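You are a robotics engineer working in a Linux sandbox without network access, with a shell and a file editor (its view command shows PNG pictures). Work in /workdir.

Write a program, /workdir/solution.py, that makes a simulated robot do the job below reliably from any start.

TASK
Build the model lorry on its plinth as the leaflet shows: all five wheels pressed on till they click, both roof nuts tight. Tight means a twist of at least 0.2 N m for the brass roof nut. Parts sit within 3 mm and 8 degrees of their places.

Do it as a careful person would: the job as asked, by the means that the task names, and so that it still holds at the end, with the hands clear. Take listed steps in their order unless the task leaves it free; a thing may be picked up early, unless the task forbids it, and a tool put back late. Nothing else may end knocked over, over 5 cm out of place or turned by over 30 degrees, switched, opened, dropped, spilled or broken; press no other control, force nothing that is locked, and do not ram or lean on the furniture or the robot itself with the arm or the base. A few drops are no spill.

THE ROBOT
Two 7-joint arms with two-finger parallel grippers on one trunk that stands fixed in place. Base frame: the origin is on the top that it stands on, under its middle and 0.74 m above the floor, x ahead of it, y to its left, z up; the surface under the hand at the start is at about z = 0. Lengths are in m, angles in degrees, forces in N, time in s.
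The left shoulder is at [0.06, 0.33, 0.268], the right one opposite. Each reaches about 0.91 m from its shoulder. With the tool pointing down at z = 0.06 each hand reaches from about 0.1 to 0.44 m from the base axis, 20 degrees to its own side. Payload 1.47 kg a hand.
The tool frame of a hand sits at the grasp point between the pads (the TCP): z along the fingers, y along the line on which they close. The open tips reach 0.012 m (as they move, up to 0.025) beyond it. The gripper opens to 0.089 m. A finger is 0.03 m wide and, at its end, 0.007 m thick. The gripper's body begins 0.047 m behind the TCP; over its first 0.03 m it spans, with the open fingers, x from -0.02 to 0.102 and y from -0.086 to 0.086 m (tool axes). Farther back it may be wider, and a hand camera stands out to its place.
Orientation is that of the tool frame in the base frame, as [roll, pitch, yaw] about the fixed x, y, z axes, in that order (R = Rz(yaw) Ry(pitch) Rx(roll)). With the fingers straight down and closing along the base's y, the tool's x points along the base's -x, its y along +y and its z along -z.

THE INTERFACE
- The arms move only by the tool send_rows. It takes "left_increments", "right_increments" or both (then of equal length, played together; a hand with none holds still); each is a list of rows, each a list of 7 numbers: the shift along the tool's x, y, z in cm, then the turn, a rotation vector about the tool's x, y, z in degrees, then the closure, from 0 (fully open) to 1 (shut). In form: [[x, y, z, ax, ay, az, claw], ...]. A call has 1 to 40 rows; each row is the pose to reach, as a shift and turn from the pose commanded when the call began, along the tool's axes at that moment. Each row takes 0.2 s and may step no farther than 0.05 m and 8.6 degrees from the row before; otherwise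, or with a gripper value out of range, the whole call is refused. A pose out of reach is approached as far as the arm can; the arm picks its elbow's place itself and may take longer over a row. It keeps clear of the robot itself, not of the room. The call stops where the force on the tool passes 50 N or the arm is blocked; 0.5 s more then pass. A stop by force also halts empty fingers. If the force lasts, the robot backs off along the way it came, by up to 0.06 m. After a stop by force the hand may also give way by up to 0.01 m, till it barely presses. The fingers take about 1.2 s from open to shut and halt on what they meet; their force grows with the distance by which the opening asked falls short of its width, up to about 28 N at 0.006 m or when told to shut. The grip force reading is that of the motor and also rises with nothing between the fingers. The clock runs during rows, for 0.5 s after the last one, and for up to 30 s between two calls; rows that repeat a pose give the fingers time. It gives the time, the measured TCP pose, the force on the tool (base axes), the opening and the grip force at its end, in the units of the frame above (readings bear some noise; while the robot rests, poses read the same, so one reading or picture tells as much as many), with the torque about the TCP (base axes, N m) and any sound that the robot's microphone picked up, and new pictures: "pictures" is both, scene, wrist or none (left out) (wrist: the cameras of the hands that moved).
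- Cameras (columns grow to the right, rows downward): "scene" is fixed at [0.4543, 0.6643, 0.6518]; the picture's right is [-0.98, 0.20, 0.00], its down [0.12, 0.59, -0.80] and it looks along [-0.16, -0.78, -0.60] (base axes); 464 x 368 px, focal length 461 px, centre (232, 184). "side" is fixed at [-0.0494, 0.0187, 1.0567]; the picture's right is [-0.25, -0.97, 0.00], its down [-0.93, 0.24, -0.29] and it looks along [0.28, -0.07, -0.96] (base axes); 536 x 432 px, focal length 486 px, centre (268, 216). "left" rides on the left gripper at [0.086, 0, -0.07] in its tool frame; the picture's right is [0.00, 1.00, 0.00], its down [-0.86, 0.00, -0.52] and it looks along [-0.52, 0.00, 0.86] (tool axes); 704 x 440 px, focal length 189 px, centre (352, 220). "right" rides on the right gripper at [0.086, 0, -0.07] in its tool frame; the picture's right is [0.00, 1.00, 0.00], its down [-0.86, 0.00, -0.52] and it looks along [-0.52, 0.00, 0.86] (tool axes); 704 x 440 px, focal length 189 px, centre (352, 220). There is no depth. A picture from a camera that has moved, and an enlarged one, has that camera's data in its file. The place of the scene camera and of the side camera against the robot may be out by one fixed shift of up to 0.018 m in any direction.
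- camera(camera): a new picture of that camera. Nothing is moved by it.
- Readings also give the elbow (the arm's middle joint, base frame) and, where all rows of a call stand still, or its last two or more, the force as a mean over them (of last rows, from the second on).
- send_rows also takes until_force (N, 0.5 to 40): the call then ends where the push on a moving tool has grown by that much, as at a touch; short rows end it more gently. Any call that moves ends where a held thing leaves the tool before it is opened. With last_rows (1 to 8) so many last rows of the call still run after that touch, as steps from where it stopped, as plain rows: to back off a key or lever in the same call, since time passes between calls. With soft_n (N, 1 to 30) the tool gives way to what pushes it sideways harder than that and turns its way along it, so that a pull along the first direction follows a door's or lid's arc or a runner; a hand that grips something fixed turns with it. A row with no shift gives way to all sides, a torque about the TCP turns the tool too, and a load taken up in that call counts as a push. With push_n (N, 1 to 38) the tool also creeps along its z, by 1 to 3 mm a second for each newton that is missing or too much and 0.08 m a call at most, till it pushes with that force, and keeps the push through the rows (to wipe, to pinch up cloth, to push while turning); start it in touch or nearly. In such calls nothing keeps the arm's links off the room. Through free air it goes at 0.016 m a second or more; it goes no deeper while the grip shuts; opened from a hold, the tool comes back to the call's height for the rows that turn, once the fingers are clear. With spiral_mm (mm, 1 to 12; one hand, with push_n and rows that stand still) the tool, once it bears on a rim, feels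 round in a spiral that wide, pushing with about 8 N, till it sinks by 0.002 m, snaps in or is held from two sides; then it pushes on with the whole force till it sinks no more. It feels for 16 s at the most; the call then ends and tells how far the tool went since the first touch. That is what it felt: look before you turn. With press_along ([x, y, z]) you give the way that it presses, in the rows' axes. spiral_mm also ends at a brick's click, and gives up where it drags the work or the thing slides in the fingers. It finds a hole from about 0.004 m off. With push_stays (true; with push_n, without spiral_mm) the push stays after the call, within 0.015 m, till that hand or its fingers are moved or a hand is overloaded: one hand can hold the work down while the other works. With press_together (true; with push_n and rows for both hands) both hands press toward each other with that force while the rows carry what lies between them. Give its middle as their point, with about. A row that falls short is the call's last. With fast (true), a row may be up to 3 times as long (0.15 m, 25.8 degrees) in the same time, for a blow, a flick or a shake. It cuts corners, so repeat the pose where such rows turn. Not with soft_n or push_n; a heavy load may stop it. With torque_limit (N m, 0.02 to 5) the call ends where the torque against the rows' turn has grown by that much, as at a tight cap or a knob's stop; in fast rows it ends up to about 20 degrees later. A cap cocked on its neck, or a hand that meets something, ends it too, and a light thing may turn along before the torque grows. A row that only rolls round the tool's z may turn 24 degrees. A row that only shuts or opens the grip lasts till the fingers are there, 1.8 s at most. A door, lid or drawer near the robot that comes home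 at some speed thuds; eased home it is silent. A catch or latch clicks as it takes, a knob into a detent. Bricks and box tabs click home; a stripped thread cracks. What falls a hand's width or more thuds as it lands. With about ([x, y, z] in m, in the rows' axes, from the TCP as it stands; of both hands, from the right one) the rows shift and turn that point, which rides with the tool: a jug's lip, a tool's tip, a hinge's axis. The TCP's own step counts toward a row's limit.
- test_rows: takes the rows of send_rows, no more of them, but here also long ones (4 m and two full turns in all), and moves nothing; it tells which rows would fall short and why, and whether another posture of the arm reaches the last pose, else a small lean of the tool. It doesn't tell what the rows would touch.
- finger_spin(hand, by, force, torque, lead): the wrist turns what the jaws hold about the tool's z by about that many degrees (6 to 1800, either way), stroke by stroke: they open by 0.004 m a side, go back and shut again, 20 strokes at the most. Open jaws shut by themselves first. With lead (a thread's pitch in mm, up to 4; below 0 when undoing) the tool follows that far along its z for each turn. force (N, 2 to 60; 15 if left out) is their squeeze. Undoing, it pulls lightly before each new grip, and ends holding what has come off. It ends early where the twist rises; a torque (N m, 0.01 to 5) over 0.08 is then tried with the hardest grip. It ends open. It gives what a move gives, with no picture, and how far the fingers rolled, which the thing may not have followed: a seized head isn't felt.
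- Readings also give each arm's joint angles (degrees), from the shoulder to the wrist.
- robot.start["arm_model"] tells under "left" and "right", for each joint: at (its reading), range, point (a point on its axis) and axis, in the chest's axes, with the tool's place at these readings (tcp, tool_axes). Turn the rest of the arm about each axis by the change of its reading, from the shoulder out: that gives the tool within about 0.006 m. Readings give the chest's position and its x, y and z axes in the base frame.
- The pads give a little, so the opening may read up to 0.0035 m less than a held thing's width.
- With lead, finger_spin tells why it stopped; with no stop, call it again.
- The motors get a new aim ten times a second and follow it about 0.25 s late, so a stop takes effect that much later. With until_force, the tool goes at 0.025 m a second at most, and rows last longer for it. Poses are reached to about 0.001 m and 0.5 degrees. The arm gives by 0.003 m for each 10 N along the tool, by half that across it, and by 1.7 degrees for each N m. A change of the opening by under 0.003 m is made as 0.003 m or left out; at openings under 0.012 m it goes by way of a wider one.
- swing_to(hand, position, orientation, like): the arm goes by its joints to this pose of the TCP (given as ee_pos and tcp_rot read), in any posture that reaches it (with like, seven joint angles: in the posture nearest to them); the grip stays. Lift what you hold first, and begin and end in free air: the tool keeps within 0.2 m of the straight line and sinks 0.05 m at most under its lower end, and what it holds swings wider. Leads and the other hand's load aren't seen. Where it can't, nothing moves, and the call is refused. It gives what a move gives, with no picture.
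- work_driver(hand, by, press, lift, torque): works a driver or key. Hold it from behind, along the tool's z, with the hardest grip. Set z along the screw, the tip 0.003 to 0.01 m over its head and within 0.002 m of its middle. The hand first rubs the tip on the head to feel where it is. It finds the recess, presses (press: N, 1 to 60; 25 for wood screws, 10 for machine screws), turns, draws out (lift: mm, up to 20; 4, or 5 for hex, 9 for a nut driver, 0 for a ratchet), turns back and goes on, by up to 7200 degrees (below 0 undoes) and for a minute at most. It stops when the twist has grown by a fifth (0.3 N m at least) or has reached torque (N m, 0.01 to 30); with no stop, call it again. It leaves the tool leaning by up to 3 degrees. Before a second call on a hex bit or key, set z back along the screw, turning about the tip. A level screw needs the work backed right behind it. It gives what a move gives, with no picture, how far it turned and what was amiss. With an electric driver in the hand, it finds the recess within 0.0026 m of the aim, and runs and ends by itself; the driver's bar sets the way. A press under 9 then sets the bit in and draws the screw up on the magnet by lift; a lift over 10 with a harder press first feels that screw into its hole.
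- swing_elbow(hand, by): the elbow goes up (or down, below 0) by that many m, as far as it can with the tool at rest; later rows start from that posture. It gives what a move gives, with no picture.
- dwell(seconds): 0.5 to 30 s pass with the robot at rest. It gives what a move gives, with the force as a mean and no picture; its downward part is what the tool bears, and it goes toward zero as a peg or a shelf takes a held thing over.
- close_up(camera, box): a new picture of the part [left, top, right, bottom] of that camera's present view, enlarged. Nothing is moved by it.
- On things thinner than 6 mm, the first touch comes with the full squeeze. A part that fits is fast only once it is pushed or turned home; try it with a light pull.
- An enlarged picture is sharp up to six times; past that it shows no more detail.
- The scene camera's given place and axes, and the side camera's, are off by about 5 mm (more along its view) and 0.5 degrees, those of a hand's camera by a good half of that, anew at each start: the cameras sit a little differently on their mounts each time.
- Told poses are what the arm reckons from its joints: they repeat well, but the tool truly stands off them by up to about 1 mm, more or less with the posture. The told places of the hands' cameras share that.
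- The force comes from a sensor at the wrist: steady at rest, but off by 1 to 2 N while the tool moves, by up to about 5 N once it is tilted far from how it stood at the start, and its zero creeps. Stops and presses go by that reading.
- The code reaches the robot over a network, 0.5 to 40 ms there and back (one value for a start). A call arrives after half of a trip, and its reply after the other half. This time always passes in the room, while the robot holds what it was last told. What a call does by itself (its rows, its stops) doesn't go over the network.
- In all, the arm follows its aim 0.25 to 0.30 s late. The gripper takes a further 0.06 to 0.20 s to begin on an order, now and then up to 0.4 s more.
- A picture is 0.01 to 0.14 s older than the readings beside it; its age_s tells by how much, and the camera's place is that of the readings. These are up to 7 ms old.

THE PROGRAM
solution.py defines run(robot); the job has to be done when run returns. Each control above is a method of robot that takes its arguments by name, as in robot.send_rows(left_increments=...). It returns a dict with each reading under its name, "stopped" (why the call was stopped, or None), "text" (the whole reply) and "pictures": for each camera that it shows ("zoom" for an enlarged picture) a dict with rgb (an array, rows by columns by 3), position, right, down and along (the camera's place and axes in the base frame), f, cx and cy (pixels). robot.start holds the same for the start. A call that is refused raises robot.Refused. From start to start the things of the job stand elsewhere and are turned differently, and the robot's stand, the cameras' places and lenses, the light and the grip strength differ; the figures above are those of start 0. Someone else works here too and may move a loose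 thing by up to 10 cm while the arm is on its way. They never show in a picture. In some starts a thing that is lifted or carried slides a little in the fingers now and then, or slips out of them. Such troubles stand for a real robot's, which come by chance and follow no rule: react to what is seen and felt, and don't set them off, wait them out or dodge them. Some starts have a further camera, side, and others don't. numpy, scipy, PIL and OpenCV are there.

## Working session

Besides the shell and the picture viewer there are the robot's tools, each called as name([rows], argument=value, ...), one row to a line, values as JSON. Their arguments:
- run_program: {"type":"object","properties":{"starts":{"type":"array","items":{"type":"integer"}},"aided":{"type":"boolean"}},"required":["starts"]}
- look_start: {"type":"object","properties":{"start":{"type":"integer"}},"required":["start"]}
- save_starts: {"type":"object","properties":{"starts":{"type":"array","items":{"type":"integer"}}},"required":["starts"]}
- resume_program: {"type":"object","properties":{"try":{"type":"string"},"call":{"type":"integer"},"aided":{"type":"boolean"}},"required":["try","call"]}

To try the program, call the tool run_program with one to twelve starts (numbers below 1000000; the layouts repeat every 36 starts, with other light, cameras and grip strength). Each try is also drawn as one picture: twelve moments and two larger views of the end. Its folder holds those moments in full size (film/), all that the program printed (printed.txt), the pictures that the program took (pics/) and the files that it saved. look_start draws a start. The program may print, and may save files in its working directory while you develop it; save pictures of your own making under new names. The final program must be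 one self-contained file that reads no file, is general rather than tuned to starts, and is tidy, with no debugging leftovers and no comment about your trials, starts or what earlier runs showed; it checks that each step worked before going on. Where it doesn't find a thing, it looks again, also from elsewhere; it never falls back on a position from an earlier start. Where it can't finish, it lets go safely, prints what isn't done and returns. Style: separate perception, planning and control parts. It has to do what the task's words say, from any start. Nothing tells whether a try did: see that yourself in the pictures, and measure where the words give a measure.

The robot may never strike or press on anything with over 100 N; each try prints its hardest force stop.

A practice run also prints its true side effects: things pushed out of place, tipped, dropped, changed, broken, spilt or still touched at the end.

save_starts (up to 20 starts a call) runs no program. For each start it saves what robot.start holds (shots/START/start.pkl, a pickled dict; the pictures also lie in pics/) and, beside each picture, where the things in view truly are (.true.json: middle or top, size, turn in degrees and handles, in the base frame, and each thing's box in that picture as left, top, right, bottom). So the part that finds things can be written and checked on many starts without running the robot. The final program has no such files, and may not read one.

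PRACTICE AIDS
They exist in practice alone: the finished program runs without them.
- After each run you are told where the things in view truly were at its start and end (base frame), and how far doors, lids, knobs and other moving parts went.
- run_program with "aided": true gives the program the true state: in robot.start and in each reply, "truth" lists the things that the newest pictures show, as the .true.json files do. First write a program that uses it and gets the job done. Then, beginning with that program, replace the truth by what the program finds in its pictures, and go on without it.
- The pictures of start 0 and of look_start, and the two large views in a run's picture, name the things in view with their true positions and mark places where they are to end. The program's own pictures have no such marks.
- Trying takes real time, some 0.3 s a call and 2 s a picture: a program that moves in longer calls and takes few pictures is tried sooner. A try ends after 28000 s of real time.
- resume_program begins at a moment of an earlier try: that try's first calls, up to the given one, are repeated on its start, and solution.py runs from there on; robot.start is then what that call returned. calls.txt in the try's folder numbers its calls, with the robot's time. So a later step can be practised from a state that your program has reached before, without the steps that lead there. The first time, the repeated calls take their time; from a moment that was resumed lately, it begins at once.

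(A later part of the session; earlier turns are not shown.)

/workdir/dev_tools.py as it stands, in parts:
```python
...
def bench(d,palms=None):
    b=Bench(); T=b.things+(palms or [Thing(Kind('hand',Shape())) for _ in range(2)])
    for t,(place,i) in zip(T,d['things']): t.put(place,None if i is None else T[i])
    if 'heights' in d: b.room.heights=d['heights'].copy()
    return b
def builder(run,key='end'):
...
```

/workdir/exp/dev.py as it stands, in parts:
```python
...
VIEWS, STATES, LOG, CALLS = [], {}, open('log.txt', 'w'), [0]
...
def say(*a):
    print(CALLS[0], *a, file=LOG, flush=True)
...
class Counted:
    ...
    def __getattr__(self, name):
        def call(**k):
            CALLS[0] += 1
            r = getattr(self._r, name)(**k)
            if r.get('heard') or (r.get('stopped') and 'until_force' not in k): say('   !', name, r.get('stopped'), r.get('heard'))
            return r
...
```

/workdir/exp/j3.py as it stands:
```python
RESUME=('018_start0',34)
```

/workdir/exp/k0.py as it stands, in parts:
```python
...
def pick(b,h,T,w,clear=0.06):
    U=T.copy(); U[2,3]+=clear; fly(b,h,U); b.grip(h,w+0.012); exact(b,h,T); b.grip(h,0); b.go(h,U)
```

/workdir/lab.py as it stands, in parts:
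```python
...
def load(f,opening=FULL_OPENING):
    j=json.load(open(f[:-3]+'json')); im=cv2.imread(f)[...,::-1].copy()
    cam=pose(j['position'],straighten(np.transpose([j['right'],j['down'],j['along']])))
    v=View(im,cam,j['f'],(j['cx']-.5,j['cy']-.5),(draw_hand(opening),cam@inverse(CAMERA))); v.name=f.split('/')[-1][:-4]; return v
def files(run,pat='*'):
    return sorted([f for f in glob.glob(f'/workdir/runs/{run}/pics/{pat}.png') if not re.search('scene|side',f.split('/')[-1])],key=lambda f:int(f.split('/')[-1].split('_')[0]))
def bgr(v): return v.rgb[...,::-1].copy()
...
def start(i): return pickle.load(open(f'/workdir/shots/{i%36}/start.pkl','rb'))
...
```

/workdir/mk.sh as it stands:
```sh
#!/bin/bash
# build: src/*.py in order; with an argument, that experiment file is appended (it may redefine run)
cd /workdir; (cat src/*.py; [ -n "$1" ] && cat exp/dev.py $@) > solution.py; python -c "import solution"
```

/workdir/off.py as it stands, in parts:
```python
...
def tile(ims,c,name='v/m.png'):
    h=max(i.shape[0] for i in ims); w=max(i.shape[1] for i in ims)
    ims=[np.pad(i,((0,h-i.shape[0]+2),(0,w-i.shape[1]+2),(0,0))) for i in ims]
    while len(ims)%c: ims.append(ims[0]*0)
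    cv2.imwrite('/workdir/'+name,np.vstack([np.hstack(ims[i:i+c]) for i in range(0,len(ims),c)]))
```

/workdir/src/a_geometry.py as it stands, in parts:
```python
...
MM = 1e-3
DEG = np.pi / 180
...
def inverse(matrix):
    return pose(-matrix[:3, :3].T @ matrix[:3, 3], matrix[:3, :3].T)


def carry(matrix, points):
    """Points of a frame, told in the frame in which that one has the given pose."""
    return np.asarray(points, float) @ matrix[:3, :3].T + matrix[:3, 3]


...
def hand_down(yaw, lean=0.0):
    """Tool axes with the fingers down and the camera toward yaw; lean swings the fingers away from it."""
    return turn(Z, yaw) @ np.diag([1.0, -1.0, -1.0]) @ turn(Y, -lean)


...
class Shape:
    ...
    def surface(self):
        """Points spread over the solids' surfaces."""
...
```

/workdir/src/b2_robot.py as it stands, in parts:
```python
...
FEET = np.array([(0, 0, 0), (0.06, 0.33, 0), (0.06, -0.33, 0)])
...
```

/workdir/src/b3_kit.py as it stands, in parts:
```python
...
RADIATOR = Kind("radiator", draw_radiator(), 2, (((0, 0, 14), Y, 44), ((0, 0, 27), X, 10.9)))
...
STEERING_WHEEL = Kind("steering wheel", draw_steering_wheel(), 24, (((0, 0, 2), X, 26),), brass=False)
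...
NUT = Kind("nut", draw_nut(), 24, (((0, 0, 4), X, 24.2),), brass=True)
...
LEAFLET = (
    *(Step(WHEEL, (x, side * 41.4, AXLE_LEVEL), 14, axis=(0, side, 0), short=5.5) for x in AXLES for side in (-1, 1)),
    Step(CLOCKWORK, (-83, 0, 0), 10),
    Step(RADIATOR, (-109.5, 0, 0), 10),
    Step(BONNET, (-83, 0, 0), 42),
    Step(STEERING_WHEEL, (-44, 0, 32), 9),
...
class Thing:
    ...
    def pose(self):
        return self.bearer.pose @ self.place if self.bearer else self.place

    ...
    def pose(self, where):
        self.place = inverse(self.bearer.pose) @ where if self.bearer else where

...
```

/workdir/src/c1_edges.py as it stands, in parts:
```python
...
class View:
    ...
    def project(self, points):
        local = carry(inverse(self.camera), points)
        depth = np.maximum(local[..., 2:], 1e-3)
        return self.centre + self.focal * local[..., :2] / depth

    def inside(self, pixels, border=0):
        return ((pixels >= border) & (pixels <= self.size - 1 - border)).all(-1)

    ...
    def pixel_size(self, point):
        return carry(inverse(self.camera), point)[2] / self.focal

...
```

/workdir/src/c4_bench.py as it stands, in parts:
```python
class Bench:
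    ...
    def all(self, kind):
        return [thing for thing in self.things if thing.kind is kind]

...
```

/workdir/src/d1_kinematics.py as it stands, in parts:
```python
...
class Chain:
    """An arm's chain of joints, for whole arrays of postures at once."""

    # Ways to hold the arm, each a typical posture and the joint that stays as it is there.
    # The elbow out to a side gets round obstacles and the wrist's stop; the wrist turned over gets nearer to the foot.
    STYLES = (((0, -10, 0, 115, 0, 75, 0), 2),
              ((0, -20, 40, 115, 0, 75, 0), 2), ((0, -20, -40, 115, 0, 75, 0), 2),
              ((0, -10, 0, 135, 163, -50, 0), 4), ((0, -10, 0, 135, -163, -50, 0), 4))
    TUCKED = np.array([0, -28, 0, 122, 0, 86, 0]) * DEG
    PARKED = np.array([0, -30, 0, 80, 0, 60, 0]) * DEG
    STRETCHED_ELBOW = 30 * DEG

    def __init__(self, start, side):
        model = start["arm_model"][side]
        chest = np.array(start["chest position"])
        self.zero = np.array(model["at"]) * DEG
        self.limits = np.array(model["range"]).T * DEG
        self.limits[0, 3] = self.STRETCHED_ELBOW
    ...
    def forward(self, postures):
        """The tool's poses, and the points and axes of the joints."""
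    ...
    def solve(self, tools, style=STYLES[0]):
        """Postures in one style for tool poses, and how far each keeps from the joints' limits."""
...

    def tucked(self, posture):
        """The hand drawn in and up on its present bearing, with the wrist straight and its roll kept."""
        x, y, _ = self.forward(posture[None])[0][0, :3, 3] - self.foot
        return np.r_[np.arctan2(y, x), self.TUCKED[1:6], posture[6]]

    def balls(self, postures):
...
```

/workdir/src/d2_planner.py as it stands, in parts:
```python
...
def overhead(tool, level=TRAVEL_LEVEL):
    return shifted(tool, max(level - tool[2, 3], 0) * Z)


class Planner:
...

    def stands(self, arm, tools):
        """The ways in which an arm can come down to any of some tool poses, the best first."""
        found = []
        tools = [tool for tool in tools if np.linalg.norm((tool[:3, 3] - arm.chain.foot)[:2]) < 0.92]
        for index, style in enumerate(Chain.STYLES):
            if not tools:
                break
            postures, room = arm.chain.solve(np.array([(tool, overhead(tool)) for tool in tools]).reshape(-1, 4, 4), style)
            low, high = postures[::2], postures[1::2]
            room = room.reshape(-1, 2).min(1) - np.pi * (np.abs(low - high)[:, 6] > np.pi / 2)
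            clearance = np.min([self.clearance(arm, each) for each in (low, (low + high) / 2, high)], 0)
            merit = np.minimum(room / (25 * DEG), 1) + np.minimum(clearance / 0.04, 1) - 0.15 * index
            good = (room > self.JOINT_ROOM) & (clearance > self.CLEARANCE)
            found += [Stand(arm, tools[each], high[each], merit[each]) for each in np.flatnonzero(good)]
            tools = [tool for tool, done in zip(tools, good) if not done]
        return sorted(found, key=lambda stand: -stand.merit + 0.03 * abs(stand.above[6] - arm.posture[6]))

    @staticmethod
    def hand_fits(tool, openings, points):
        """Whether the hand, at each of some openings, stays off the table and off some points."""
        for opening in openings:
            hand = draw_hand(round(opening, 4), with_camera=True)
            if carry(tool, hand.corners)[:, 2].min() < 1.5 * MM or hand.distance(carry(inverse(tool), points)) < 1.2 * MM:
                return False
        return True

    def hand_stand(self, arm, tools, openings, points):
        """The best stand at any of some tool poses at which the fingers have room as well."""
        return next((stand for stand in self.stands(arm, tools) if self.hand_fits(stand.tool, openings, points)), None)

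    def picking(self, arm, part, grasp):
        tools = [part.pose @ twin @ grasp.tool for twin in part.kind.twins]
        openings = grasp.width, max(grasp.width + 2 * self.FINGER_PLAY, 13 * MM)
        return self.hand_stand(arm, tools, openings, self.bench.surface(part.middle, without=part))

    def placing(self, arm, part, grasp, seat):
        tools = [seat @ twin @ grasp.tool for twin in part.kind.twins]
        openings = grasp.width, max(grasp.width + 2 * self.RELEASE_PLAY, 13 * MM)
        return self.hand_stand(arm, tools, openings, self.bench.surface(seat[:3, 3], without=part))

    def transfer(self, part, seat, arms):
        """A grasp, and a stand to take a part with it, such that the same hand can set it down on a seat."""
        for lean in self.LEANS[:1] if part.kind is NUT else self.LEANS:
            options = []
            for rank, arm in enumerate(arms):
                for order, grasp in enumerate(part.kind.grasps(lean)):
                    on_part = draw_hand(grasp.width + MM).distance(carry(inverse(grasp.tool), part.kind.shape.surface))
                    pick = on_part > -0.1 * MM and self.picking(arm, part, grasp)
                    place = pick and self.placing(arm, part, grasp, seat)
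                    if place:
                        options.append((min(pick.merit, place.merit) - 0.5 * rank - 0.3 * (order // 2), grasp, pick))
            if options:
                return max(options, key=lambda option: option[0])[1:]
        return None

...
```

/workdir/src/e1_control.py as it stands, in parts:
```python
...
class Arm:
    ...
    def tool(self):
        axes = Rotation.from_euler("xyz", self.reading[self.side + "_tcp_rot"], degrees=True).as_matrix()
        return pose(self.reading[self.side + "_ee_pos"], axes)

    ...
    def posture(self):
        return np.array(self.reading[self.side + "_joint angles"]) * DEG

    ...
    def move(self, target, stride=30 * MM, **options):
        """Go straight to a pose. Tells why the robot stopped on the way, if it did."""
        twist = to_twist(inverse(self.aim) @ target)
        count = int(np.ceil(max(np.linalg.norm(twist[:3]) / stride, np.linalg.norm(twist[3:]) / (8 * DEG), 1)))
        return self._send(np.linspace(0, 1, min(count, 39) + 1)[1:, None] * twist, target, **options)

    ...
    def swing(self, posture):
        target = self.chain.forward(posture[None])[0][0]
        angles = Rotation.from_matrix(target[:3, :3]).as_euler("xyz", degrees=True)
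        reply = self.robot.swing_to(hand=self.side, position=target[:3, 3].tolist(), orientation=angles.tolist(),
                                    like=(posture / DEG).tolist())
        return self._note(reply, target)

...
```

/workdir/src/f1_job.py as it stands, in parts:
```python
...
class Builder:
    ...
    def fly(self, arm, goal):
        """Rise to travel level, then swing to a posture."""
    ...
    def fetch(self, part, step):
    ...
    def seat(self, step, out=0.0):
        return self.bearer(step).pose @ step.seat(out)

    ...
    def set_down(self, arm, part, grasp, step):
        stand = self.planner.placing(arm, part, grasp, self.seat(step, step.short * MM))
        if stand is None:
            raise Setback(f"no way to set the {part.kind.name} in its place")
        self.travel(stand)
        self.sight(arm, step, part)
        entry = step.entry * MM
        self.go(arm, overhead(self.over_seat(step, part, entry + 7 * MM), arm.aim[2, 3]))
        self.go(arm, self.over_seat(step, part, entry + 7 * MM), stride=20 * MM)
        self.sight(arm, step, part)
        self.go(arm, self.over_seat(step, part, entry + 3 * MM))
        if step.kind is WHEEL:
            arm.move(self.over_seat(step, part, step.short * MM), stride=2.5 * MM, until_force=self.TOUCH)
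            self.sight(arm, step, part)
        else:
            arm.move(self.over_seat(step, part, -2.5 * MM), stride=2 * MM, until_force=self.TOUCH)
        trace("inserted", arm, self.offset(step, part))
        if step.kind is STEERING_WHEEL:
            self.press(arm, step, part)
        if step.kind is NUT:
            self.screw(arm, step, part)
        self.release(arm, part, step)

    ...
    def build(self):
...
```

```bash
cd /workdir && cat runs/021_start0/log.txt | cut -c1-170
```

```text
34 STEP 0 wheel clock 34.9 real 1
34   plan right w 43.3 lean 0 [ 82.  -1.   0. 121.   0.  60. -94.] 2.0
38   measure wheel support 0.61 missing 0.000 [ 1.4  0.4 -0.4  0.   0.2 -0.2]
41   grip 43.6 (43.3) 27.2
45   measure wheel support 0.73 missing 0.000 [ 0.   0.  -0.2 -0.   0.1 -0.1]
45   measure chassis support 0.76 missing 0.000 [ 0.6 -0.  -0.1 -0.  -0.1 -0.2]
48   measure wheel support 0.66 missing 0.000 [-0.2 -0.1  0.2 -0.   0.  -0.1]
48   measure chassis support 0.61 missing 0.000 [ 0.3  0.2  0.2  0.1 -0.3  0.2]
51   measure wheel support 0.68 missing 0.000 [-0.   0.   0.   0.  -0.1  0. ]
51   measure chassis support 0.62 missing 0.000 [-0.1 -0.1 -0.2  0.2 -0.1 -0.1]
51   inserted [-0.1 -5.5 -0.1 -0.  -0.4  0.1] F [-0.1  0.3 -0.5] None False
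54   measure chassis support 0.78 missing 0.000 [ 0.  -0.1  0.3 -0.3  0.4 -0.1]
54   measure wheel support 0.41 missing 0.000 [-1.9 -0.2 -0.9  0.7 -2.1  2.5]
54   released [-0.5 -7.4 -1.   2.2 -0.4  2.6] F [0.1 0.1 0.3] None False
59   measure chassis support 0.74 missing 0.004 [-0.2  0.3 -0.5  0.2  0.1  0.1]
62    ! send_rows None snap
63   squeezed 54.7 True [2.3 0.2 2.8] 27.7
66   measure chassis support 0.77 missing 0.003 [ 0.5  0.2  0.1  0.   0.1 -0.3]
66   measure wheel support 0.70 missing 0.000 [-0.5  0.8  1.3  0.1 -0.2  0.3]
66   released [-0.9 -0.2  1.3  0.2 -0.   0.3] F [ 0.1 -0.4  0. ] None True
66 STEP 1 wheel clock 77.5 real 76
66   plan right w 43.3 lean 0 [ 76.   0.   0. 120.   0.  60. -99.] 2.0
71   measure wheel support 0.61 missing 0.000 [ 1.5  0.3 -0.2  0.   0.2 -0.3]
74   grip 43.6 (43.3) 27.3
78   measure wheel support 0.74 missing 0.000 [-0.3 -0.1 -0.   0.  -0.2 -0. ]
78   measure chassis support 0.76 missing 0.000 [ 0.6  0.2  0.3  0.  -0.4 -0.1]
81   measure wheel support 0.69 missing 0.000 [ 0.2  0.1  0.2  0.  -0.  -0. ]
81   measure chassis support 0.56 missing 0.000 [-0.2 -0.5  0.2 -0.4  0.5  0.4]
84   measure wheel support 0.69 missing 0.000 [ 0.   0.   0.1 -0.   0.1 -0. ]
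84   measure chassis support 0.59 missing 0.000 [-0.2  0.1 -0.2  0.2 -0.  -0.3]
84   inserted [ 0.1  4.9 -0.3 -0.2 -0.1  0.1] F [ 0.1 -0.1 -0.5] None True
87   measure chassis support 0.75 missing 0.000 [ 0.1  0.3 -0.3  0.1 -0.4  0. ]
87   measure wheel support 0.68 missing 0.000 [ 0.1  0.2 -0.8  0.1 -0.2  0.1]
87   released [-0.   5.1 -1.1 -0.  -0.1  0.2] F [ 0.1 -0.3 -0.2] None True
92   measure chassis support 0.82 missing 0.000 [ 0.1 -0.5  0.6 -0.1 -0.1  0. ]
95    ! send_rows None snap
96   squeezed 54.7 True [-0.8 -0.6  1. ] 27.6
99   measure chassis support 0.81 missing 0.000 [-0.1  0.1 -0.2  0.  -0.1  0. ]
99   measure wheel support 0.73 missing 0.000 [ 0.2 -0.2  0.4 -0.   0.1  0.1]
99   released [ 0.2  0.2  0.4 -0.2  0.   0.1] F [ 0.  -0.4  0.1] None True
99 STEP 2 wheel clock 126.2 real 166
99   plan right w 43.3 lean 0 [ 81. -15.   0. 136.   0.  59.  86.] 1.81
104   measure wheel support 0.56 missing 0.000 [ 0.7  0.6  0.  -0.  -0.2 -0.1]
107   grip 43.6 (43.3) 26.6
111   measure wheel support 0.75 missing 0.000 [ 0.  -0.   0.1  0.1 -0.2  0.2]
111   measure chassis support 0.83 missing 0.000 [ 0.1  0.8  0.3  0.1  0.2 -0. ]
114   measure wheel support 0.64 missing 0.000 [-0.  -0.  -0.1  0.  -0.1  0. ]
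114   measure chassis support 0.80 missing 0.000 [-0.1 -0.8  0.   0.  -0.1 -0. ]
117   measure wheel support 0.62 missing 0.000 [ 0.1  0.   0.1  0.  -0.1 -0. ]
117   measure chassis support 0.73 missing 0.000 [ 0.2  0.2 -0.1  0.1  0.  -0. ]
117   inserted [-0.2 -5.8 -0.2  0.1  0.2 -0.1] F [ 0.   0.  -0.2] None True
120   measure chassis support 0.83 missing 0.000 [-0.2  0.1 -0.  -0.1  0.   0. ]
120   measure wheel support 0.68 missing 0.000 [ 0.3  0.1 -1.1  0.1 -0.2 -0.3]
120   released [-0.1 -5.5 -1.3  0.3  0.2 -0.4] F [0.2 0.  0.3] None True
125   measure chassis support 0.83 missing 0.000 [ 0.4 -0.5 -0.4 -0.2  0.1  0.1]
128    ! send_rows None snap
129   squeezed 54.7 True [-3.  -0.8  5.8] 27.8
132   measure chassis support 0.84 missing 0.000 [-0.2  0.2  0.  -0.1 -0.  -0.1]
132   measure wheel support 0.69 missing 0.000 [-0.1 -0.4  0.5  0.1 -0.2 -0.2]
132   released [ 0.3 -0.2  0.5  0.2 -0.  -0.2] F [0.  0.  0.1] None True
132 STEP 3 wheel clock 173.1 real 250
132   plan left w 43.3 lean 0 [ 69. -32.   0. 149.  -0.  63.  65.] 1.74
139   measure wheel support 0.54 missing 0.000 [ 0.7  0.6 -0.3 -0.  -0.2  0. ]
142   grip 43.6 (43.3) 27.2
146   measure wheel support 0.66 missing 0.000 [ 0.5  0.2 -0.7 -0.1  0.5  0.2]
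146   measure chassis support 0.78 missing 0.000 [-1.1  0.   0.5  0.1  0.1  0.1]
149   measure wheel support 0.57 missing 0.000 [-0.  -0.   0.1  0.  -0.  -0.1]
149   measure chassis support 0.84 missing 0.000 [ 0.5 -0.4 -0.  -0.1  0.2  0.1]
152   measure wheel support 0.54 missing 0.000 [-0.2 -0.  -0.  -0.2  0.7  0.1]
152   measure chassis support 0.74 missing 0.000 [-0.3  0.  -0.2 -0.1  0.1 -0.3]
152   inserted [-0.3  6.4 -0.3 -0.3  0.1  0.2] F [ 1.  -0.7 -3.1] None False
155   measure chassis support 0.90 missing 0.000 [-0.2  0.1 -0.2  0.  -0.  -0.1]
155   measure wheel support 0.64 missing 0.000 [-0.6 -0.3 -1.2  0.  -0.1 -0. ]
155   released [-0.2  5.7 -1.5 -0.1  0.1  0.2] F [-0.2  0.1  0.1] None False
164   measure chassis support 0.85 missing 0.001 [ 0.5 -0.3 -0.1  0.  -0.5 -0.1]
167    ! send_rows None snap
168   squeezed 54.7 True [-2.2 -0.1  1.2] 27.5
171   measure chassis support 0.85 missing 0.000 [-0.3  0.1 -0.1 -0.1 -0.   0.1]
171   measure wheel support 0.72 missing 0.000 [ 0.2  0.   0.4 -0.   0.2  0.1]
171   released [ 0.   0.2  0.4 -0.2  0.   0.1] F [ 0.2 -0.3 -0.4] None True
171 STEP 4 clockwork unit clock 232.5 real 350
171   plan right w 33.8 lean 0 [ 62.  13.   0. 104.   0.  63. 117.] 2.0
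176   measure clockwork unit support 0.69 missing 0.000 [ 1.6 -0.6  0.5  0.1 -0.1 -0.3]
179   grip 34.0 (33.8) 28.3
183   measure clockwork unit support 0.76 missing 0.000 [-0.3  1.  -4.  -0.2 -0.3  0.1]
183   measure chassis support 0.82 missing 0.000 [ 0.5 -0.   0.5 -0.1  0.  -0. ]
186   measure clockwork unit support 0.69 missing 0.000 [-0.1  0.6 -0.5  0.1  0.  -0.3]
186   measure chassis support 0.65 missing 0.000 [-0.7  0.2 -0.1  0.2  0.1 -0. ]
188   inserted [-0.2  0.6 -0.5 -0.1 -0.1 -0. ] F [ 0.4 -0.1  0.5] stopped in row 8 (right hand): the force on the tool changed by as much as was asked; the commanded pose
191   measure chassis support 0.70 missing 0.000 [ 0.5 -0.2  0.4 -0.2 -0.   0. ]
191   measure clockwork unit support 0.78 missing 0.000 [-0.  -1.1  0.9 -0.  -0.6 -0.2]
191   released [ 0.8  0.2  0.4  0.5 -0.3 -0.2] F [ 0.1  0.1 -0.2] None True
191 STEP 5 radiator clock 260.2 real 394
191   plan right w 44.0 lean 30 [  56.   22.    0.  104.  -10.   25. -164.] 0.57
196   measure radiator support 0.57 missing 0.000 [ 0.9 -0.4  1.2  0.3  0.1  0.4]
199   grip 43.9 (44.0) 27.3
204   measure radiator support 0.73 missing 0.000 [0.1 0.1 0.5 0.5 0.1 0.1]
204   measure chassis support 0.76 missing 0.003 [-0.7  0.3 -0.9  0.2  0.2 -0. ]
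207   measure radiator support 0.71 missing 0.000 [ 0.1  0.   0.2 -0.7 -0.2  0.2]
207   measure chassis support 0.68 missing 0.000 [ 0.2  0.3  0.6 -0.  -0.   0. ]
209   inserted [-0.7 -0.   0.3 -0.2 -0.   0.2] F [ 0.1 -0.2  0.5] stopped in row 8 (right hand): the force on the tool changed by as much as was asked; the commanded pose
212   measure chassis support 0.79 missing 0.009 [ 0.1 -0.2 -0.1  0.2  0.   0. ]
212   measure radiator support 0.75 missing 0.000 [-0.5  0.6  0.8 -0.5 -0.3 -0.6]
212   released [-1.4 -0.3  1.1  0.  -0.6 -0.4] F [ 0.1 -0.3 -0.3] None True
212 STEP 6 bonnet clock 295.0 real 440
212   plan right w 40.0 lean 0 [ 54.  18.   0.  97.   0.  65. -96.] 2.0
217   measure bonnet support 0.77 missing 0.000 [ 1.3 -0.4 -0.1 -0.1  0.  -0.1]
220   grip 40.0 (40.0) 27.8
224   measure bonnet support 0.72 missing 0.000 [ 0.2 -0.1 -0.2  0.5  0.  -0. ]
224   measure chassis support 0.73 missing 0.000 [-0.1  0.  -0.4 -0.1 -0.1 -0.1]
227   measure bonnet support 0.74 missing 0.000 [ 0.  -0.1 -0.  -0.5 -0.2  0.1]
227   measure chassis support 0.63 missing 0.000 [ 0.   0.3  0.3 -0.1 -0.   0. ]
229   inserted [-0.2  0.7 -0.3 -0.   0.1  0.1] F [ 0.1 -0.2  0.1] stopped in row 24 (right hand): the force on the tool changed by as much as was asked; the commanded pos
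232   measure chassis support 0.73 missing 0.002 [-0.1 -0.1  0.  -0.2  0.   0. ]
232   measure bonnet support 0.71 missing 0.000 [-0.4  1.2  0.8  0.9 -0.  -0. ]
232   released [-1.5  0.7  0.5  0.2  0.9  0.1] F [ 0.2 -0.4 -0.3] None True
232 STEP 7 steering wheel clock 323.0 real 484
232   plan right w 26.0 lean 0 [  15.  -27.   35.  141. -163.  -62.  -81.] 0.88
238   measure steering wheel support 0.54 missing 0.001 [ 0.   1.8 -1.3  0.1 -0.1  0. ]
241   grip 25.2 (26.0) 28.0
244   refused
245   refused
246   refused
247   refused
247 Traceback (most recent call last):
  File "solution.py", line 1640, in run
    try: (main if 'main' in globals() else Builder.build)(b)
         ~~~~~~~~~~~~~~~~~~~~~~~~~~~~~~~~~~~~~~~~~~~~~~~~^^^
  File "solution.py", line 1567, in build
    self.carry_out(step)
    ~~~~~~~~~~~~~~^^^^^^
  File "solution.py", line 1556, in carry_out
    self.set_down(arm, part, grasp, step)
    ~~~~~~~~~~~~~^^^^^^^^^^^^^^^^^^^^^^^^
  File "solution.py", line 1480, in set_down
    self.travel(stand)
    ~~~~~~~~~~~^^^^^^^
  File "solution.py", line 1394, in travel
    self.fly(stand.arm, stand.above)
    ~~~~~~~~^^^^^^^^^^^^^^^^^^^^^^^^
  File "solution.py", line 1384, in fly
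    raise Setback(f"no way for the {arm.side} arm")
<run_path>.Setback: no way for the right arm

247 END real 518 fitted 7
```

View /workdir/runs/021_start0/film.png

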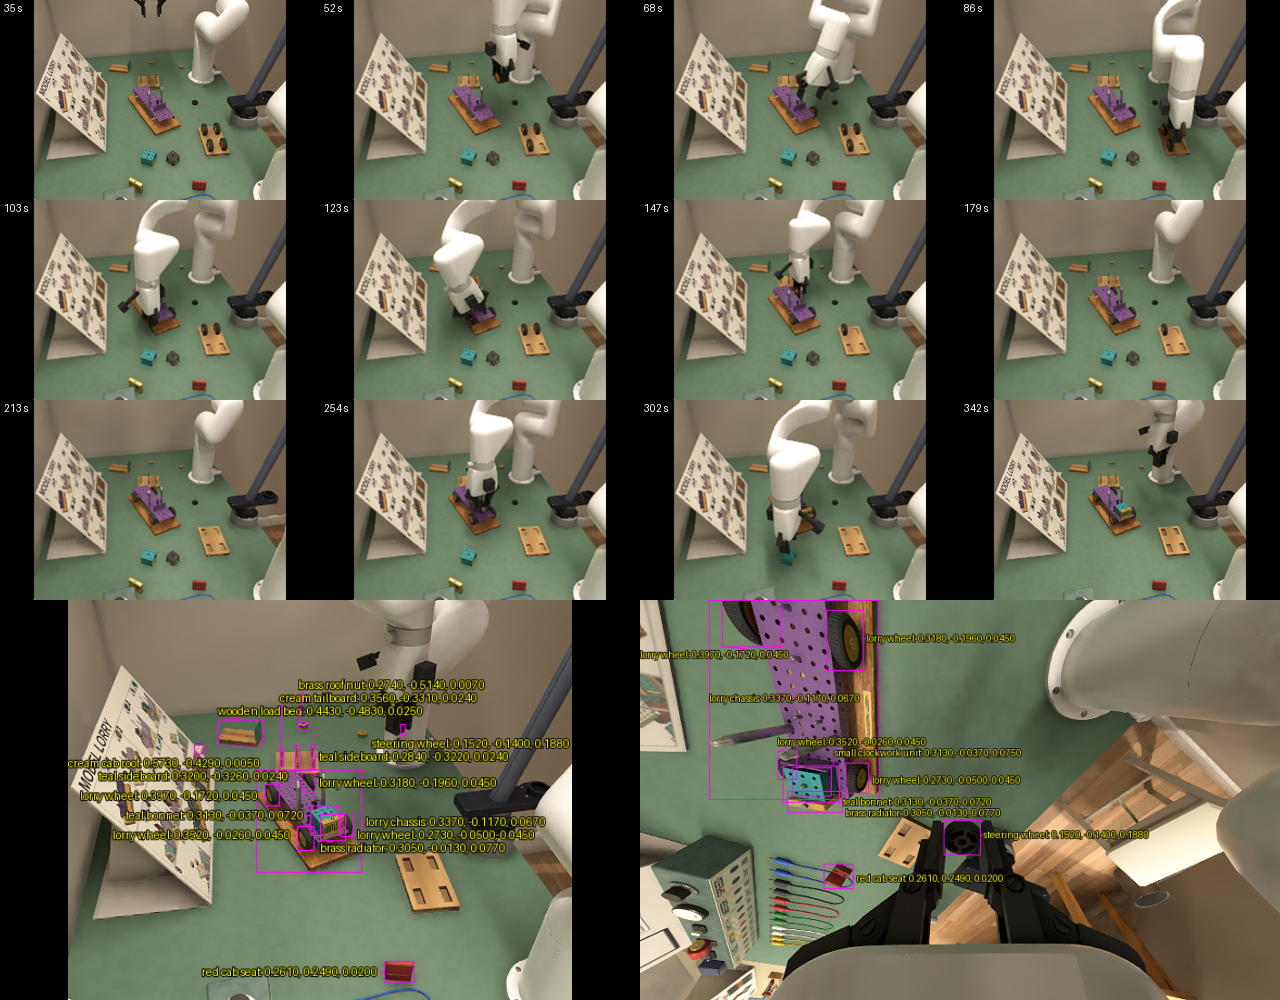

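```bash
cd /workdir && tail -12 runs/021_start0/calls.txt && python - <<'EOF'
from lab import *
import dev_tools as D
b=D.builder('018_start0',34); r=b.bench.all(RADIATOR)[0]; ims=[]
for run in ('006_start0','021_start0','018_start0'):
    for f in files(run):
        v=load(f); p=v.project(r.middle); 
        if v.inside(p,40) and v.pixel_size(r.middle)<.6e-3 and carry(inverse(v.camera),r.middle)[2]>0:
            e=carry(inverse(r.pose),v.camera[:3,3]); s=int(.035/v.pixel_size(r.middle)); im=cv2.getRectSubPix(bgr(v),(2*s,2*s),tuple(map(float,p))); im=cv2.resize(im,(260,260)); cv2.putText(im,run[:3]+' '+v.name[:3]+' %.0f %.0f'%(e[0]*1e3,e[1]*1e3),(2,12),0,.45,(0,255,255)); ims.append(im)
tile(ims[:15],5); print(len(ims))
EOF
```

```text
232 323.0 s close_up
233 325.2 s send_rows
234 327.6 s swing_to
235 329.9 s swing_to
236 331.3 s send_rows
237 332.7 s send_rows
238 332.7 s close_up
239 333.6 s send_rows
240 337.8 s send_rows
241 339.3 s send_rows
242 340.5 s send_rows
243 342.4 s send_rows
5
```

View /workdir/v/m.png

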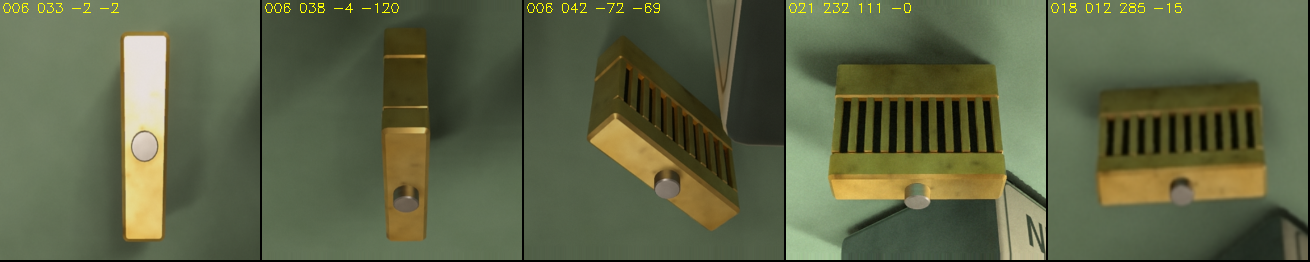

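```bash
cd /workdir && python - <<'EOF'
p='exp/dev.py'; s=open(p).read()
s=s.replace("""            CALLS[0] += 1
            r = getattr(self._r, name)(**k)
""","""            try: r = getattr(self._r, name)(**k)
            except self.Refused as e:
                say('   REFUSED', name, np.round(k.get('like', 0)), str(e)[:300]); raise
            CALLS[0] += 1
""")
open(p,'w').write(s)
EOF
cat > exp/j3.py <<'EOF'
RESUME=('021_start0',232)
def main(b):
    try: b.build()
    except Setback as e: say(e)
    R=b.arms[0]; say(R.posture/DEG)
    q=R.posture
    def tryit(name,p):
        try: s=R.swing(np.array(p)); say(name,'ok',s,(R.posture/DEG).round(),R.reading['clock']); return True
        except b.robot.Refused: return False
    out=R.chain.solve([pose([.3,-.15,.25],R.tool[:3,:3])],Chain.STYLES[4])[0][0]
    tryit('out',out)
    nor=R.chain.solve([pose([.3,-.15,.25],R.tool[:3,:3])],Chain.STYLES[0])[0][0]
    say('nor',nor/DEG)
    if not tryit('nor',nor):
        for k in np.linspace(0,1,5)[1:]: tryit('part',out+k*(nor-out))
EOF
./mk.sh exp/j3.py
```

```text
(no output)
```

resume_program(try="021_start0", call=232)

```text
start 0: the program ran to its end; ended at 341 s after 21 calls; force stops 0; side effects: lorry steering is still touched; picture: runs/022_start0/film.png
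truly, at the start (base frame, m): lorry chassis middle [0.337, -0.117, 0.067], turned -72.0 degrees; small clockwork unit middle [0.314, 0.139, 0.019], turned -55.0 degrees; teal bonnet middle [0.391, 0.124, 0.016], turned 150.0 degrees; brass radiator middle [0.444, 0.222, 0.021], turned 47.0 degrees; red cab seat middle [0.261, 0.249, 0.02], turned 74.0 degrees; cream cab roof middle [0.573, -0.429, 0.005], turned 75.0 degrees; wooden load bed middle [0.443, -0.483, 0.025], turned -22.0 degrees; teal sideboard middle [0.284, -0.322, 0.024], turned -97.0 degrees; teal sideboard middle [0.32, -0.326, 0.024], turned -97.0 degrees; cream tailboard middle [0.356, -0.331, 0.024], turned -97.0 degrees; lorry wheel middle [0.136, 0.125, 0.026], turned -95.0 degrees; lorry wheel middle [0.13, 0.049, 0.026], turned -95.0 degrees; lorry wheel middle [0.182, 0.121, 0.026], turned -95.0 degrees; lorry wheel middle [0.175, 0.045, 0.026], turned -95.0 degrees; steering wheel middle [0.151, -0.14, 0.005], turned 17.0 degrees; brass roof nut middle [0.274, -0.514, 0.007], turned -177.0 degrees
truly, at the end (base frame, m): lorry chassis middle [0.337, -0.117, 0.067], turned -73.0 degrees; small clockwork unit middle [0.313, -0.038, 0.075], turned -73.0 degrees; teal bonnet middle [0.314, -0.038, 0.079], turned 108.0 degrees; brass radiator middle [0.305, -0.012, 0.077], turned -73.0 degrees; red cab seat middle [0.261, 0.249, 0.02], turned 74.0 degrees; cream cab roof middle [0.573, -0.429, 0.005], turned 75.0 degrees; wooden load bed middle [0.443, -0.483, 0.025], turned -22.0 degrees; teal sideboard middle [0.284, -0.322, 0.024], turned -97.0 degrees; teal sideboard middle [0.32, -0.326, 0.024], turned -97.0 degrees; cream tailboard middle [0.356, -0.331, 0.024], turned -97.0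 degrees; lorry wheel middle [0.273, -0.05, 0.045], turned -73.0 degrees; lorry wheel middle [0.318, -0.196, 0.045], turned -73.0 degrees; lorry wheel middle [0.352, -0.026, 0.045], turned 107.0 degrees; lorry wheel middle [0.397, -0.172, 0.045], turned 107.0 degrees; steering wheel middle [0.301, -0.15, 0.227], turned 16.0 degrees; brass roof nut middle [0.274, -0.514, 0.007], turned -177.0 degrees
fitted 7
```

```bash
cd /workdir; cat runs/022_start0/log.txt | cut -c1-400
```

```text
232 STEP 7 steering wheel clock 323.0 real 419
232   plan right w 26.0 lean 0 [  15.  -27.   35.  141. -163.  -62.  -81.] 0.88
238   measure steering wheel support 0.53 missing 0.000 [ 0.5  1.5 -1.   0.1  0.   0. ]
241   grip 25.2 (26.0) 27.7
243    REFUSED swing_to [  16.  -29.   24.  141.  -74.   -5. -120.] it found no way there; nothing moved
243   refused
243    REFUSED swing_to [  16.  -31.   24.  131.  -74.    6. -120.] it found no way there; nothing moved
243   refused
243    REFUSED swing_to [  16.  -34.   24.  132.  -74.    8. -120.] it found no way there; nothing moved
243   refused
243    REFUSED swing_to [  27.  -34.   24.  132.  -74.    8. -103.] it found no way there; nothing moved
243   refused
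243 no way for the right arm
243 [ -11.2  -40.2   48.4  142.8 -148.8  -69.7 -102.6]
244 out ok None [ -44.  -15.   68.  118. -164.  -68. -102.] 341.1
244 nor [ 36.71 -34.85   0.   144.43   0.22  70.51  96.42]
244    REFUSED swing_to [ 37. -35.   0. 144.   0.  71.  96.] it found no way there; nothing moved
244    REFUSED swing_to [ -25.  -21.   52.  125. -122.  -34.  -54.] it found no way there; nothing moved
244    REFUSED swing_to [ -4. -26.  35. 132. -81.   1.  -4.] it found no way there; nothing moved
244    REFUSED swing_to [ 16. -30.  17. 138. -41.  36.  46.] it found no way there; nothing moved
244    REFUSED swing_to [ 37. -35.   0. 144.   0.  71.  96.] it found no way there; nothing moved
244 END real 462 fitted 7
```

```bash
cd /workdir && cat > exp/j3.py <<'EOF'
RESUME=('021_start0',232)
def main(b):
    R=b.arms[0]
    def tryit(name,p):
        try: s=R.swing(np.array(p)); say(name,'ok',s,(R.posture/DEG).round(),R.reading['clock']); return True
        except b.robot.Refused: return False
    def tests():
        Rm=hand_down(100*DEG)
        out=R.chain.solve([pose([.3,-.15,.25],Rm)],Chain.STYLES[4])[0][0]
        nor=R.chain.solve([pose([.3,-.15,.25],Rm)],Chain.STYLES[0])[0][0]
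        say(out/DEG,nor/DEG)
        tryit('out',out)
        if tryit('nor',nor): tryit('back',out)
        for k in (.25,.12,.06,.03):
            if tryit('part %.2f'%k,out+k*(nor-out)): break
        tryit('out',out)
        for ang in (10,20,30,45,60):
            tryit('tilt %d'%ang,out+[0,0,0,0,0,ang*DEG,0]); tryit('out',out)
    R.move(overhead(R.aim)); tests()
    b.fly(R,R.chain.solve([pose([.3,-.15,.25],hand_down(100*DEG))],Chain.STYLES[0])[0][0])
    b.fetch(b.bench.all(STEERING_WHEEL)[0],LEAFLET[7]); R.move(overhead(R.aim)); say('HOLDING'); tests()
EOF
./mk.sh exp/j3.py
```

```text
(no output)
```

resume_program(try="021_start0", call=232)

```text
start 0: the program ran to its end; ended at 404 s after 43 calls; force stops 0; side effects: none; picture: runs/023_start0/film.png
truly, at the start (base frame, m): lorry chassis middle [0.337, -0.117, 0.067], turned -72.0 degrees; small clockwork unit middle [0.314, 0.139, 0.019], turned -55.0 degrees; teal bonnet middle [0.391, 0.124, 0.016], turned 150.0 degrees; brass radiator middle [0.444, 0.222, 0.021], turned 47.0 degrees; red cab seat middle [0.261, 0.249, 0.02], turned 74.0 degrees; cream cab roof middle [0.573, -0.429, 0.005], turned 75.0 degrees; wooden load bed middle [0.443, -0.483, 0.025], turned -22.0 degrees; teal sideboard middle [0.284, -0.322, 0.024], turned -97.0 degrees; teal sideboard middle [0.32, -0.326, 0.024], turned -97.0 degrees; cream tailboard middle [0.356, -0.331, 0.024], turned -97.0 degrees; lorry wheel middle [0.136, 0.125, 0.026], turned -95.0 degrees; lorry wheel middle [0.13, 0.049, 0.026], turned -95.0 degrees; lorry wheel middle [0.182, 0.121, 0.026], turned -95.0 degrees; lorry wheel middle [0.175, 0.045, 0.026], turned -95.0 degrees; steering wheel middle [0.151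, -0.14, 0.005], turned 17.0 degrees; brass roof nut middle [0.274, -0.514, 0.007], turned -177.0 degrees
truly, at the end (base frame, m): lorry chassis middle [0.337, -0.117, 0.067], turned -73.0 degrees; small clockwork unit middle [0.313, -0.038, 0.075], turned -73.0 degrees; teal bonnet middle [0.314, -0.038, 0.079], turned 108.0 degrees; brass radiator middle [0.305, -0.012, 0.077], turned -73.0 degrees; red cab seat middle [0.261, 0.249, 0.02], turned 74.0 degrees; cream cab roof middle [0.573, -0.429, 0.005], turned 75.0 degrees; wooden load bed middle [0.443, -0.483, 0.025], turned -22.0 degrees; teal sideboard middle [0.284, -0.322, 0.024], turned -97.0 degrees; teal sideboard middle [0.32, -0.326, 0.024], turned -97.0 degrees; cream tailboard middle [0.356, -0.331, 0.024], turned -97.0 degrees; lorry wheel middle [0.273, -0.05, 0.045], turned -73.0 degrees; lorry wheel middle [0.318, -0.196, 0.045], turned -73.0 degrees; lorry wheel middle [0.352, -0.026, 0.045], turned 107.0 degrees; lorry wheel middle [0.397, -0.172, 0.045], turned 107.0 degrees; steering wheel middle [0.177, -0.139, 0.005], turned -23.0 degrees; brass roof nut middle [0.274, -0.514, 0.007], turned -177.0 degrees
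fitted 7
```

```bash
cd /workdir; cat runs/023_start0/log.txt | cut -c1-200
```

```text
233 [ -45.29  -16.94   68.9   118.75 -163.    -68.4    96.31] [ 36.86 -34.93   0.   144.49  -0.    70.45 -63.15]
234 out ok None [ -48.  -19.   70.  119. -161.  -69.   94.] 324.8
235 nor ok None [ 37. -35.   0. 144.   0.  70. -63.] 331.2
236 back ok None [ -48.  -18.   70.  119. -161.  -69.   95.] 336.4
237 part 0.25 ok None [ -26.  -22.   52.  125. -122.  -34.   56.] 337.9
238 out ok None [ -47.  -18.   70.  119. -162.  -69.   94.] 339.5
239 tilt 10 ok None [ -48.  -19.   70.  119. -160.  -59.   93.] 340.5
240 out ok None [ -48.  -19.   69.  119. -161.  -69.   93.] 341.4
241 tilt 20 ok None [ -48.  -20.   70.  119. -159.  -49.   92.] 342.6
242 out ok None [ -47.  -19.   69.  119. -161.  -69.   94.] 343.8
243 tilt 30 ok None [ -48.  -19.   69.  119. -158.  -39.   91.] 345.1
244 out ok None [ -47.  -18.   69.  119. -161.  -69.   94.] 346.5
245 tilt 45 ok None [ -48.  -18.   69.  119. -158.  -24.   91.] 348.1
246 out ok None [ -47.  -18.   70.  119. -161.  -69.   94.] 349.8
247 tilt 60 ok None [ -44.  -17.   66.  120. -154.   -8.   86.] 351.7
248 out ok None [ -48.  -19.   70.  119. -161.  -69.   94.] 353.7
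250   plan right w 26.0 lean 0 [  15.  -27.   35.  141. -163.  -62.  -81.] 0.88
255   measure steering wheel support 0.51 missing 0.002 [ 0.2  1.2 -1.   0.1  0.1  0. ]
258   grip 25.2 (26.0) 27.5
260 HOLDING
260 [ -45.29  -16.94   68.9   118.75 -163.    -68.4    96.31] [ 36.86 -34.93   0.   144.49  -0.    70.45 -63.15]
261    ! swing_to stopped (right hand): the held thing left the tool; the commanded pose is now the measured one thud
261 out ok stopped (right hand): the held thing left the tool; the commanded pose is now the measured one [ -18.  -36.   51.  138. -150.  -69.  -59.] 379.2
262 nor ok None [ 36. -35.   0. 144.   0.  70. -63.] 383.0
263 back ok None [ -47.  -18.   70.  119. -162.  -69.   94.] 387.2
264 part 0.25 ok None [ -26.  -22.   52.  125. -122.  -34.   56.] 388.7
265 out ok None [ -47.  -18.   69.  119. -161.  -69.   94.] 390.3
266 tilt 10 ok None [ -48.  -20.   70.  119. -160.  -59.   93.] 391.3
267 out ok None [ -47.  -19.   69.  119. -161.  -69.   94.] 392.2
268 tilt 20 ok None [ -48.  -20.   70.  119. -158.  -49.   92.] 393.4
269 out ok None [ -46.  -19.   69.  119. -161.  -69.   94.] 394.5
270 tilt 30 ok None [ -48.  -19.   69.  119. -158.  -39.   92.] 395.9
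271 out ok None [ -47.  -18.   70.  119. -161.  -69.   94.] 397.2
272 tilt 45 ok None [ -47.  -18.   69.  119. -158.  -24.   92.] 398.9
273 out ok None [ -47.  -18.   69.  119. -161.  -69.   95.] 400.5
274 tilt 60 ok None [ -45.  -17.   67.  119. -155.   -9.   87.] 402.5
275 out ok None [ -47.  -18.   70.  119. -162.  -69.   95.] 404.4
275 END real 130 fitted 7
```

```bash
cd /workdir
python - <<'EOF'
from lab import *
c=Chain(start(0),'right'); print(c.limits/DEG); print(c.forward(np.array([c.TUCKED,c.PARKED]))[0][:,:3,3]-c.foot)
for st in Chain.STYLES[3:]:
    for r,z in ((.25,.3),(.3,.3),(.25,.25),(.2,.25),(.4,.21),(.6,.21),(.3,.35)):
        q,room=c.solve([pose(c.foot+[r,0,z],hand_down(np.pi))],st); print(r,z,(q[0]/DEG).round(),room/DEG)
q=c.solve([pose(c.foot+[.3,0,.2],hand_down(np.pi))])[0]; print(q/DEG); print(c.forward(q)[1][0]-c.foot)
print(start(0)['arm_model']['right'].keys())
EOF
```

```text
[[-175. -116. -175.   30. -175.  -95. -175.]
 [ 175.  118.  175.  181.  175.  178.  175.]]
[[ 0.3319 -0.      0.3582]
 [ 0.3693 -0.      0.8147]]
0.25 0.3 [ 62. -24. -44. 122. 163. -77.  24.] [12.]
0.3 0.3 [ 81. -18. -65. 112. 163. -77.  21.] [12.]
0.25 0.25 [ 60. -23. -45. 129. 163. -69.  23.] [12.]
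0.2 0.25 [ 50. -31. -32. 137. 163. -70.  27.] [12.]
0.4 0.21 [ 144.  -22. -133.  100.  163.  -66.   16.] [12.]
0.6 0.21 [ -3.  59.  19.  34. 163. -88.   6.] [-inf]
0.3 0.35 [ 83. -19. -65. 103. 163. -85.  21.] [9.995]
0.25 0.3 [ -62.  -24.   44.  122. -163.  -77.  -25.] [12.]
0.3 0.3 [ -81.  -18.   65.  112. -163.  -77.  -21.] [12.]
0.25 0.25 [ -60.  -23.   45.  129. -163.  -69.  -23.] [12.]
0.2 0.25 [ -50.  -31.   32.  137. -163.  -70.  -27.] [12.]
0.4 0.21 [-144.  -22.  133.  100. -163.  -66.  -16.] [12.]
0.6 0.21 [   3.   59.  -19.   34. -163.  -88.   -6.] [-inf]
0.3 0.35 [ -83.  -19.   65.  103. -163.  -85.  -21.] [9.9916]
[[ -0.001  -32.5892   0.     151.2951  -0.0005  61.304  179.9918]]
[[ 0.      0.      0.2681]
 [ 0.      0.      0.2681]
 [-0.1578  0.      0.515 ]
 [-0.1136 -0.      0.5432]
 [ 0.224   0.      0.4467]
 [ 0.224   0.      0.4467]
 [ 0.3    -0.      0.3498]]
dict_keys(['at', 'range', 'point', 'axis', 'slides', 'tcp', 'tool_axes'])
```

```bash
cd /workdir && python - <<'EOF'
p='src/d1_kinematics.py'; s=open(p).read()
s=s.replace("""    TUCKED = np.array([0, -28, 0, 122, 0, 86, 0]) * DEG
""","""    TUCKED = {0: (0, -28, 0, 122, 0, 86), 1: (62, -24, -44, 122, 163, -77), -1: (-62, -24, 44, 122, -163, -77)}
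""")
s=s.replace("""    def tucked(self, posture):
        \"\"\"The hand drawn in and up on its present bearing, with the wrist straight and its roll kept.\"\"\"
        x, y, _ = self.forward(posture[None])[0][0, :3, 3] - self.foot
        return np.r_[np.arctan2(y, x), self.TUCKED[1:6], posture[6]]
""","""    @staticmethod
    def wrist(posture):
        \"\"\"Which way the wrist is turned over, if at all. That cannot change while the hand carries something.\"\"\"
        return int(np.sign(posture[4])) if abs(posture[4]) > np.pi / 2 else 0

    def tucked(self, posture):
        \"\"\"The hand drawn in and up on its present bearing, with its roll kept.\"\"\"
        x, y, _ = self.forward(posture[None])[0][0, :3, 3] - self.foot
        return np.r_[np.multiply(self.TUCKED[self.wrist(posture)], DEG), posture[6]] + np.arctan2(y, x) * np.eye(7)[0]
""")
open(p,'w').write(s)
p='src/d2_planner.py'; s=open(p).read()
s=s.replace("def stands(self, arm, tools):","def stands(self, arm, tools, wrist=None):")
s=s.replace("""                break
            postures, room""","""                break
            if wrist not in (None, Chain.wrist(np.multiply(style[0], DEG))):
                continue
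            postures, room""")
s=s.replace("def hand_stand(self, arm, tools, openings, points):","def hand_stand(self, arm, tools, openings, points, wrist=None):")
s=s.replace("for stand in self.stands(arm, tools) if self.hand_fits","for stand in self.stands(arm, tools, wrist) if self.hand_fits")
s=s.replace("def placing(self, arm, part, grasp, seat):","def placing(self, arm, part, grasp, seat, wrist=None):")
s=s.replace("self.bench.surface(seat[:3, 3], without=part))","self.bench.surface(seat[:3, 3], without=part), wrist)")
s=s.replace("place = pick and self.placing(arm, part, grasp, seat)","place = pick and self.placing(arm, part, grasp, seat, Chain.wrist(pick.above))")
open(p,'w').write(s)
p='src/f1_job.py'; s=open(p).read()
s=s.replace("self.seat(step, step.short * MM))\n        if stand is None","self.seat(step, step.short * MM), Chain.wrist(arm.posture))\n        if stand is None")
open(p,'w').write(s)
EOF
cat > exp/j3.py <<'EOF'
RESUME=('021_start0',232)
def main(b):
    n=b.bench.all(NUT); n.sort(key=lambda t:-np.linalg.norm(t.middle-FEET[2])); b.bench.things=[t for t in b.bench.things if t.kind is not NUT]+n
    b.build()
EOF
./mk.sh exp/j3.py
```

```text
(no output)
```

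resume_program(try="021_start0", call=232)

```text
start 0: the program ran to its end; ended at 593 s after 176 calls; force stops 0; side effects: none; picture: runs/024_start0/film.png
truly, at the start (base frame, m): lorry chassis middle [0.337, -0.117, 0.067], turned -72.0 degrees; small clockwork unit middle [0.314, 0.139, 0.019], turned -55.0 degrees; teal bonnet middle [0.391, 0.124, 0.016], turned 150.0 degrees; brass radiator middle [0.444, 0.222, 0.021], turned 47.0 degrees; red cab seat middle [0.261, 0.249, 0.02], turned 74.0 degrees; cream cab roof middle [0.573, -0.429, 0.005], turned 75.0 degrees; wooden load bed middle [0.443, -0.483, 0.025], turned -22.0 degrees; teal sideboard middle [0.284, -0.322, 0.024], turned -97.0 degrees; teal sideboard middle [0.32, -0.326, 0.024], turned -97.0 degrees; cream tailboard middle [0.356, -0.331, 0.024], turned -97.0 degrees; lorry wheel middle [0.136, 0.125, 0.026], turned -95.0 degrees; lorry wheel middle [0.13, 0.049, 0.026], turned -95.0 degrees; lorry wheel middle [0.182, 0.121, 0.026], turned -95.0 degrees; lorry wheel middle [0.175, 0.045, 0.026], turned -95.0 degrees; steering wheel middle [0.151, -0.14, 0.005], turned 17.0 degrees; brass roof nut middle [0.274, -0.514, 0.007], turned -177.0 degrees
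truly, at the end (base frame, m): lorry chassis middle [0.337, -0.117, 0.067], turned -73.0 degrees; small clockwork unit middle [0.313, -0.038, 0.075], turned -73.0 degrees; teal bonnet middle [0.314, -0.038, 0.079], turned 107.0 degrees; brass radiator middle [0.305, -0.012, 0.077], turned -73.0 degrees; red cab seat middle [0.334, -0.11, 0.076], turned -74.0 degrees; cream cab roof middle [0.329, -0.091, 0.119], turned -163.0 degrees; wooden load bed middle [0.356, -0.178, 0.081], turned -73.0 degrees; teal sideboard middle [0.332, -0.18, 0.076], turned -73.0 degrees; teal sideboard middle [0.376, -0.166, 0.076], turned -73.0 degrees; cream tailboard middle [0.368, -0.22, 0.076], turned 17.0 degrees; lorry wheel middle [0.273, -0.05, 0.045], turned -73.0 degrees; lorry wheel middle [0.318, -0.196, 0.045], turned -73.0 degrees; lorry wheel middle [0.352, -0.026, 0.045], turned 107.0 degrees; lorry wheel middle [0.397, -0.172, 0.045], turned 107.0 degrees; steering wheel middle [0.324, -0.075, 0.094], turned 78.0 degrees; brass roof nut middle [0.233, -0.027, 0.007], turned -113.0 degrees
ep)
    ~~~~~~~~~~~~~~^^^^^^
  File "solution.py", line 1562, in carry_out
    arm, grasp = self.fetch(part, step)
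                 ~~~~~~~~~~^^^^^^^^^^^^
  File "solution.py", line 1437, in fetch
    raise Setback(f"no way to bring the {part.kind.name}")
<run_path>.Setback: no way to bring the nut

fitted 15
```

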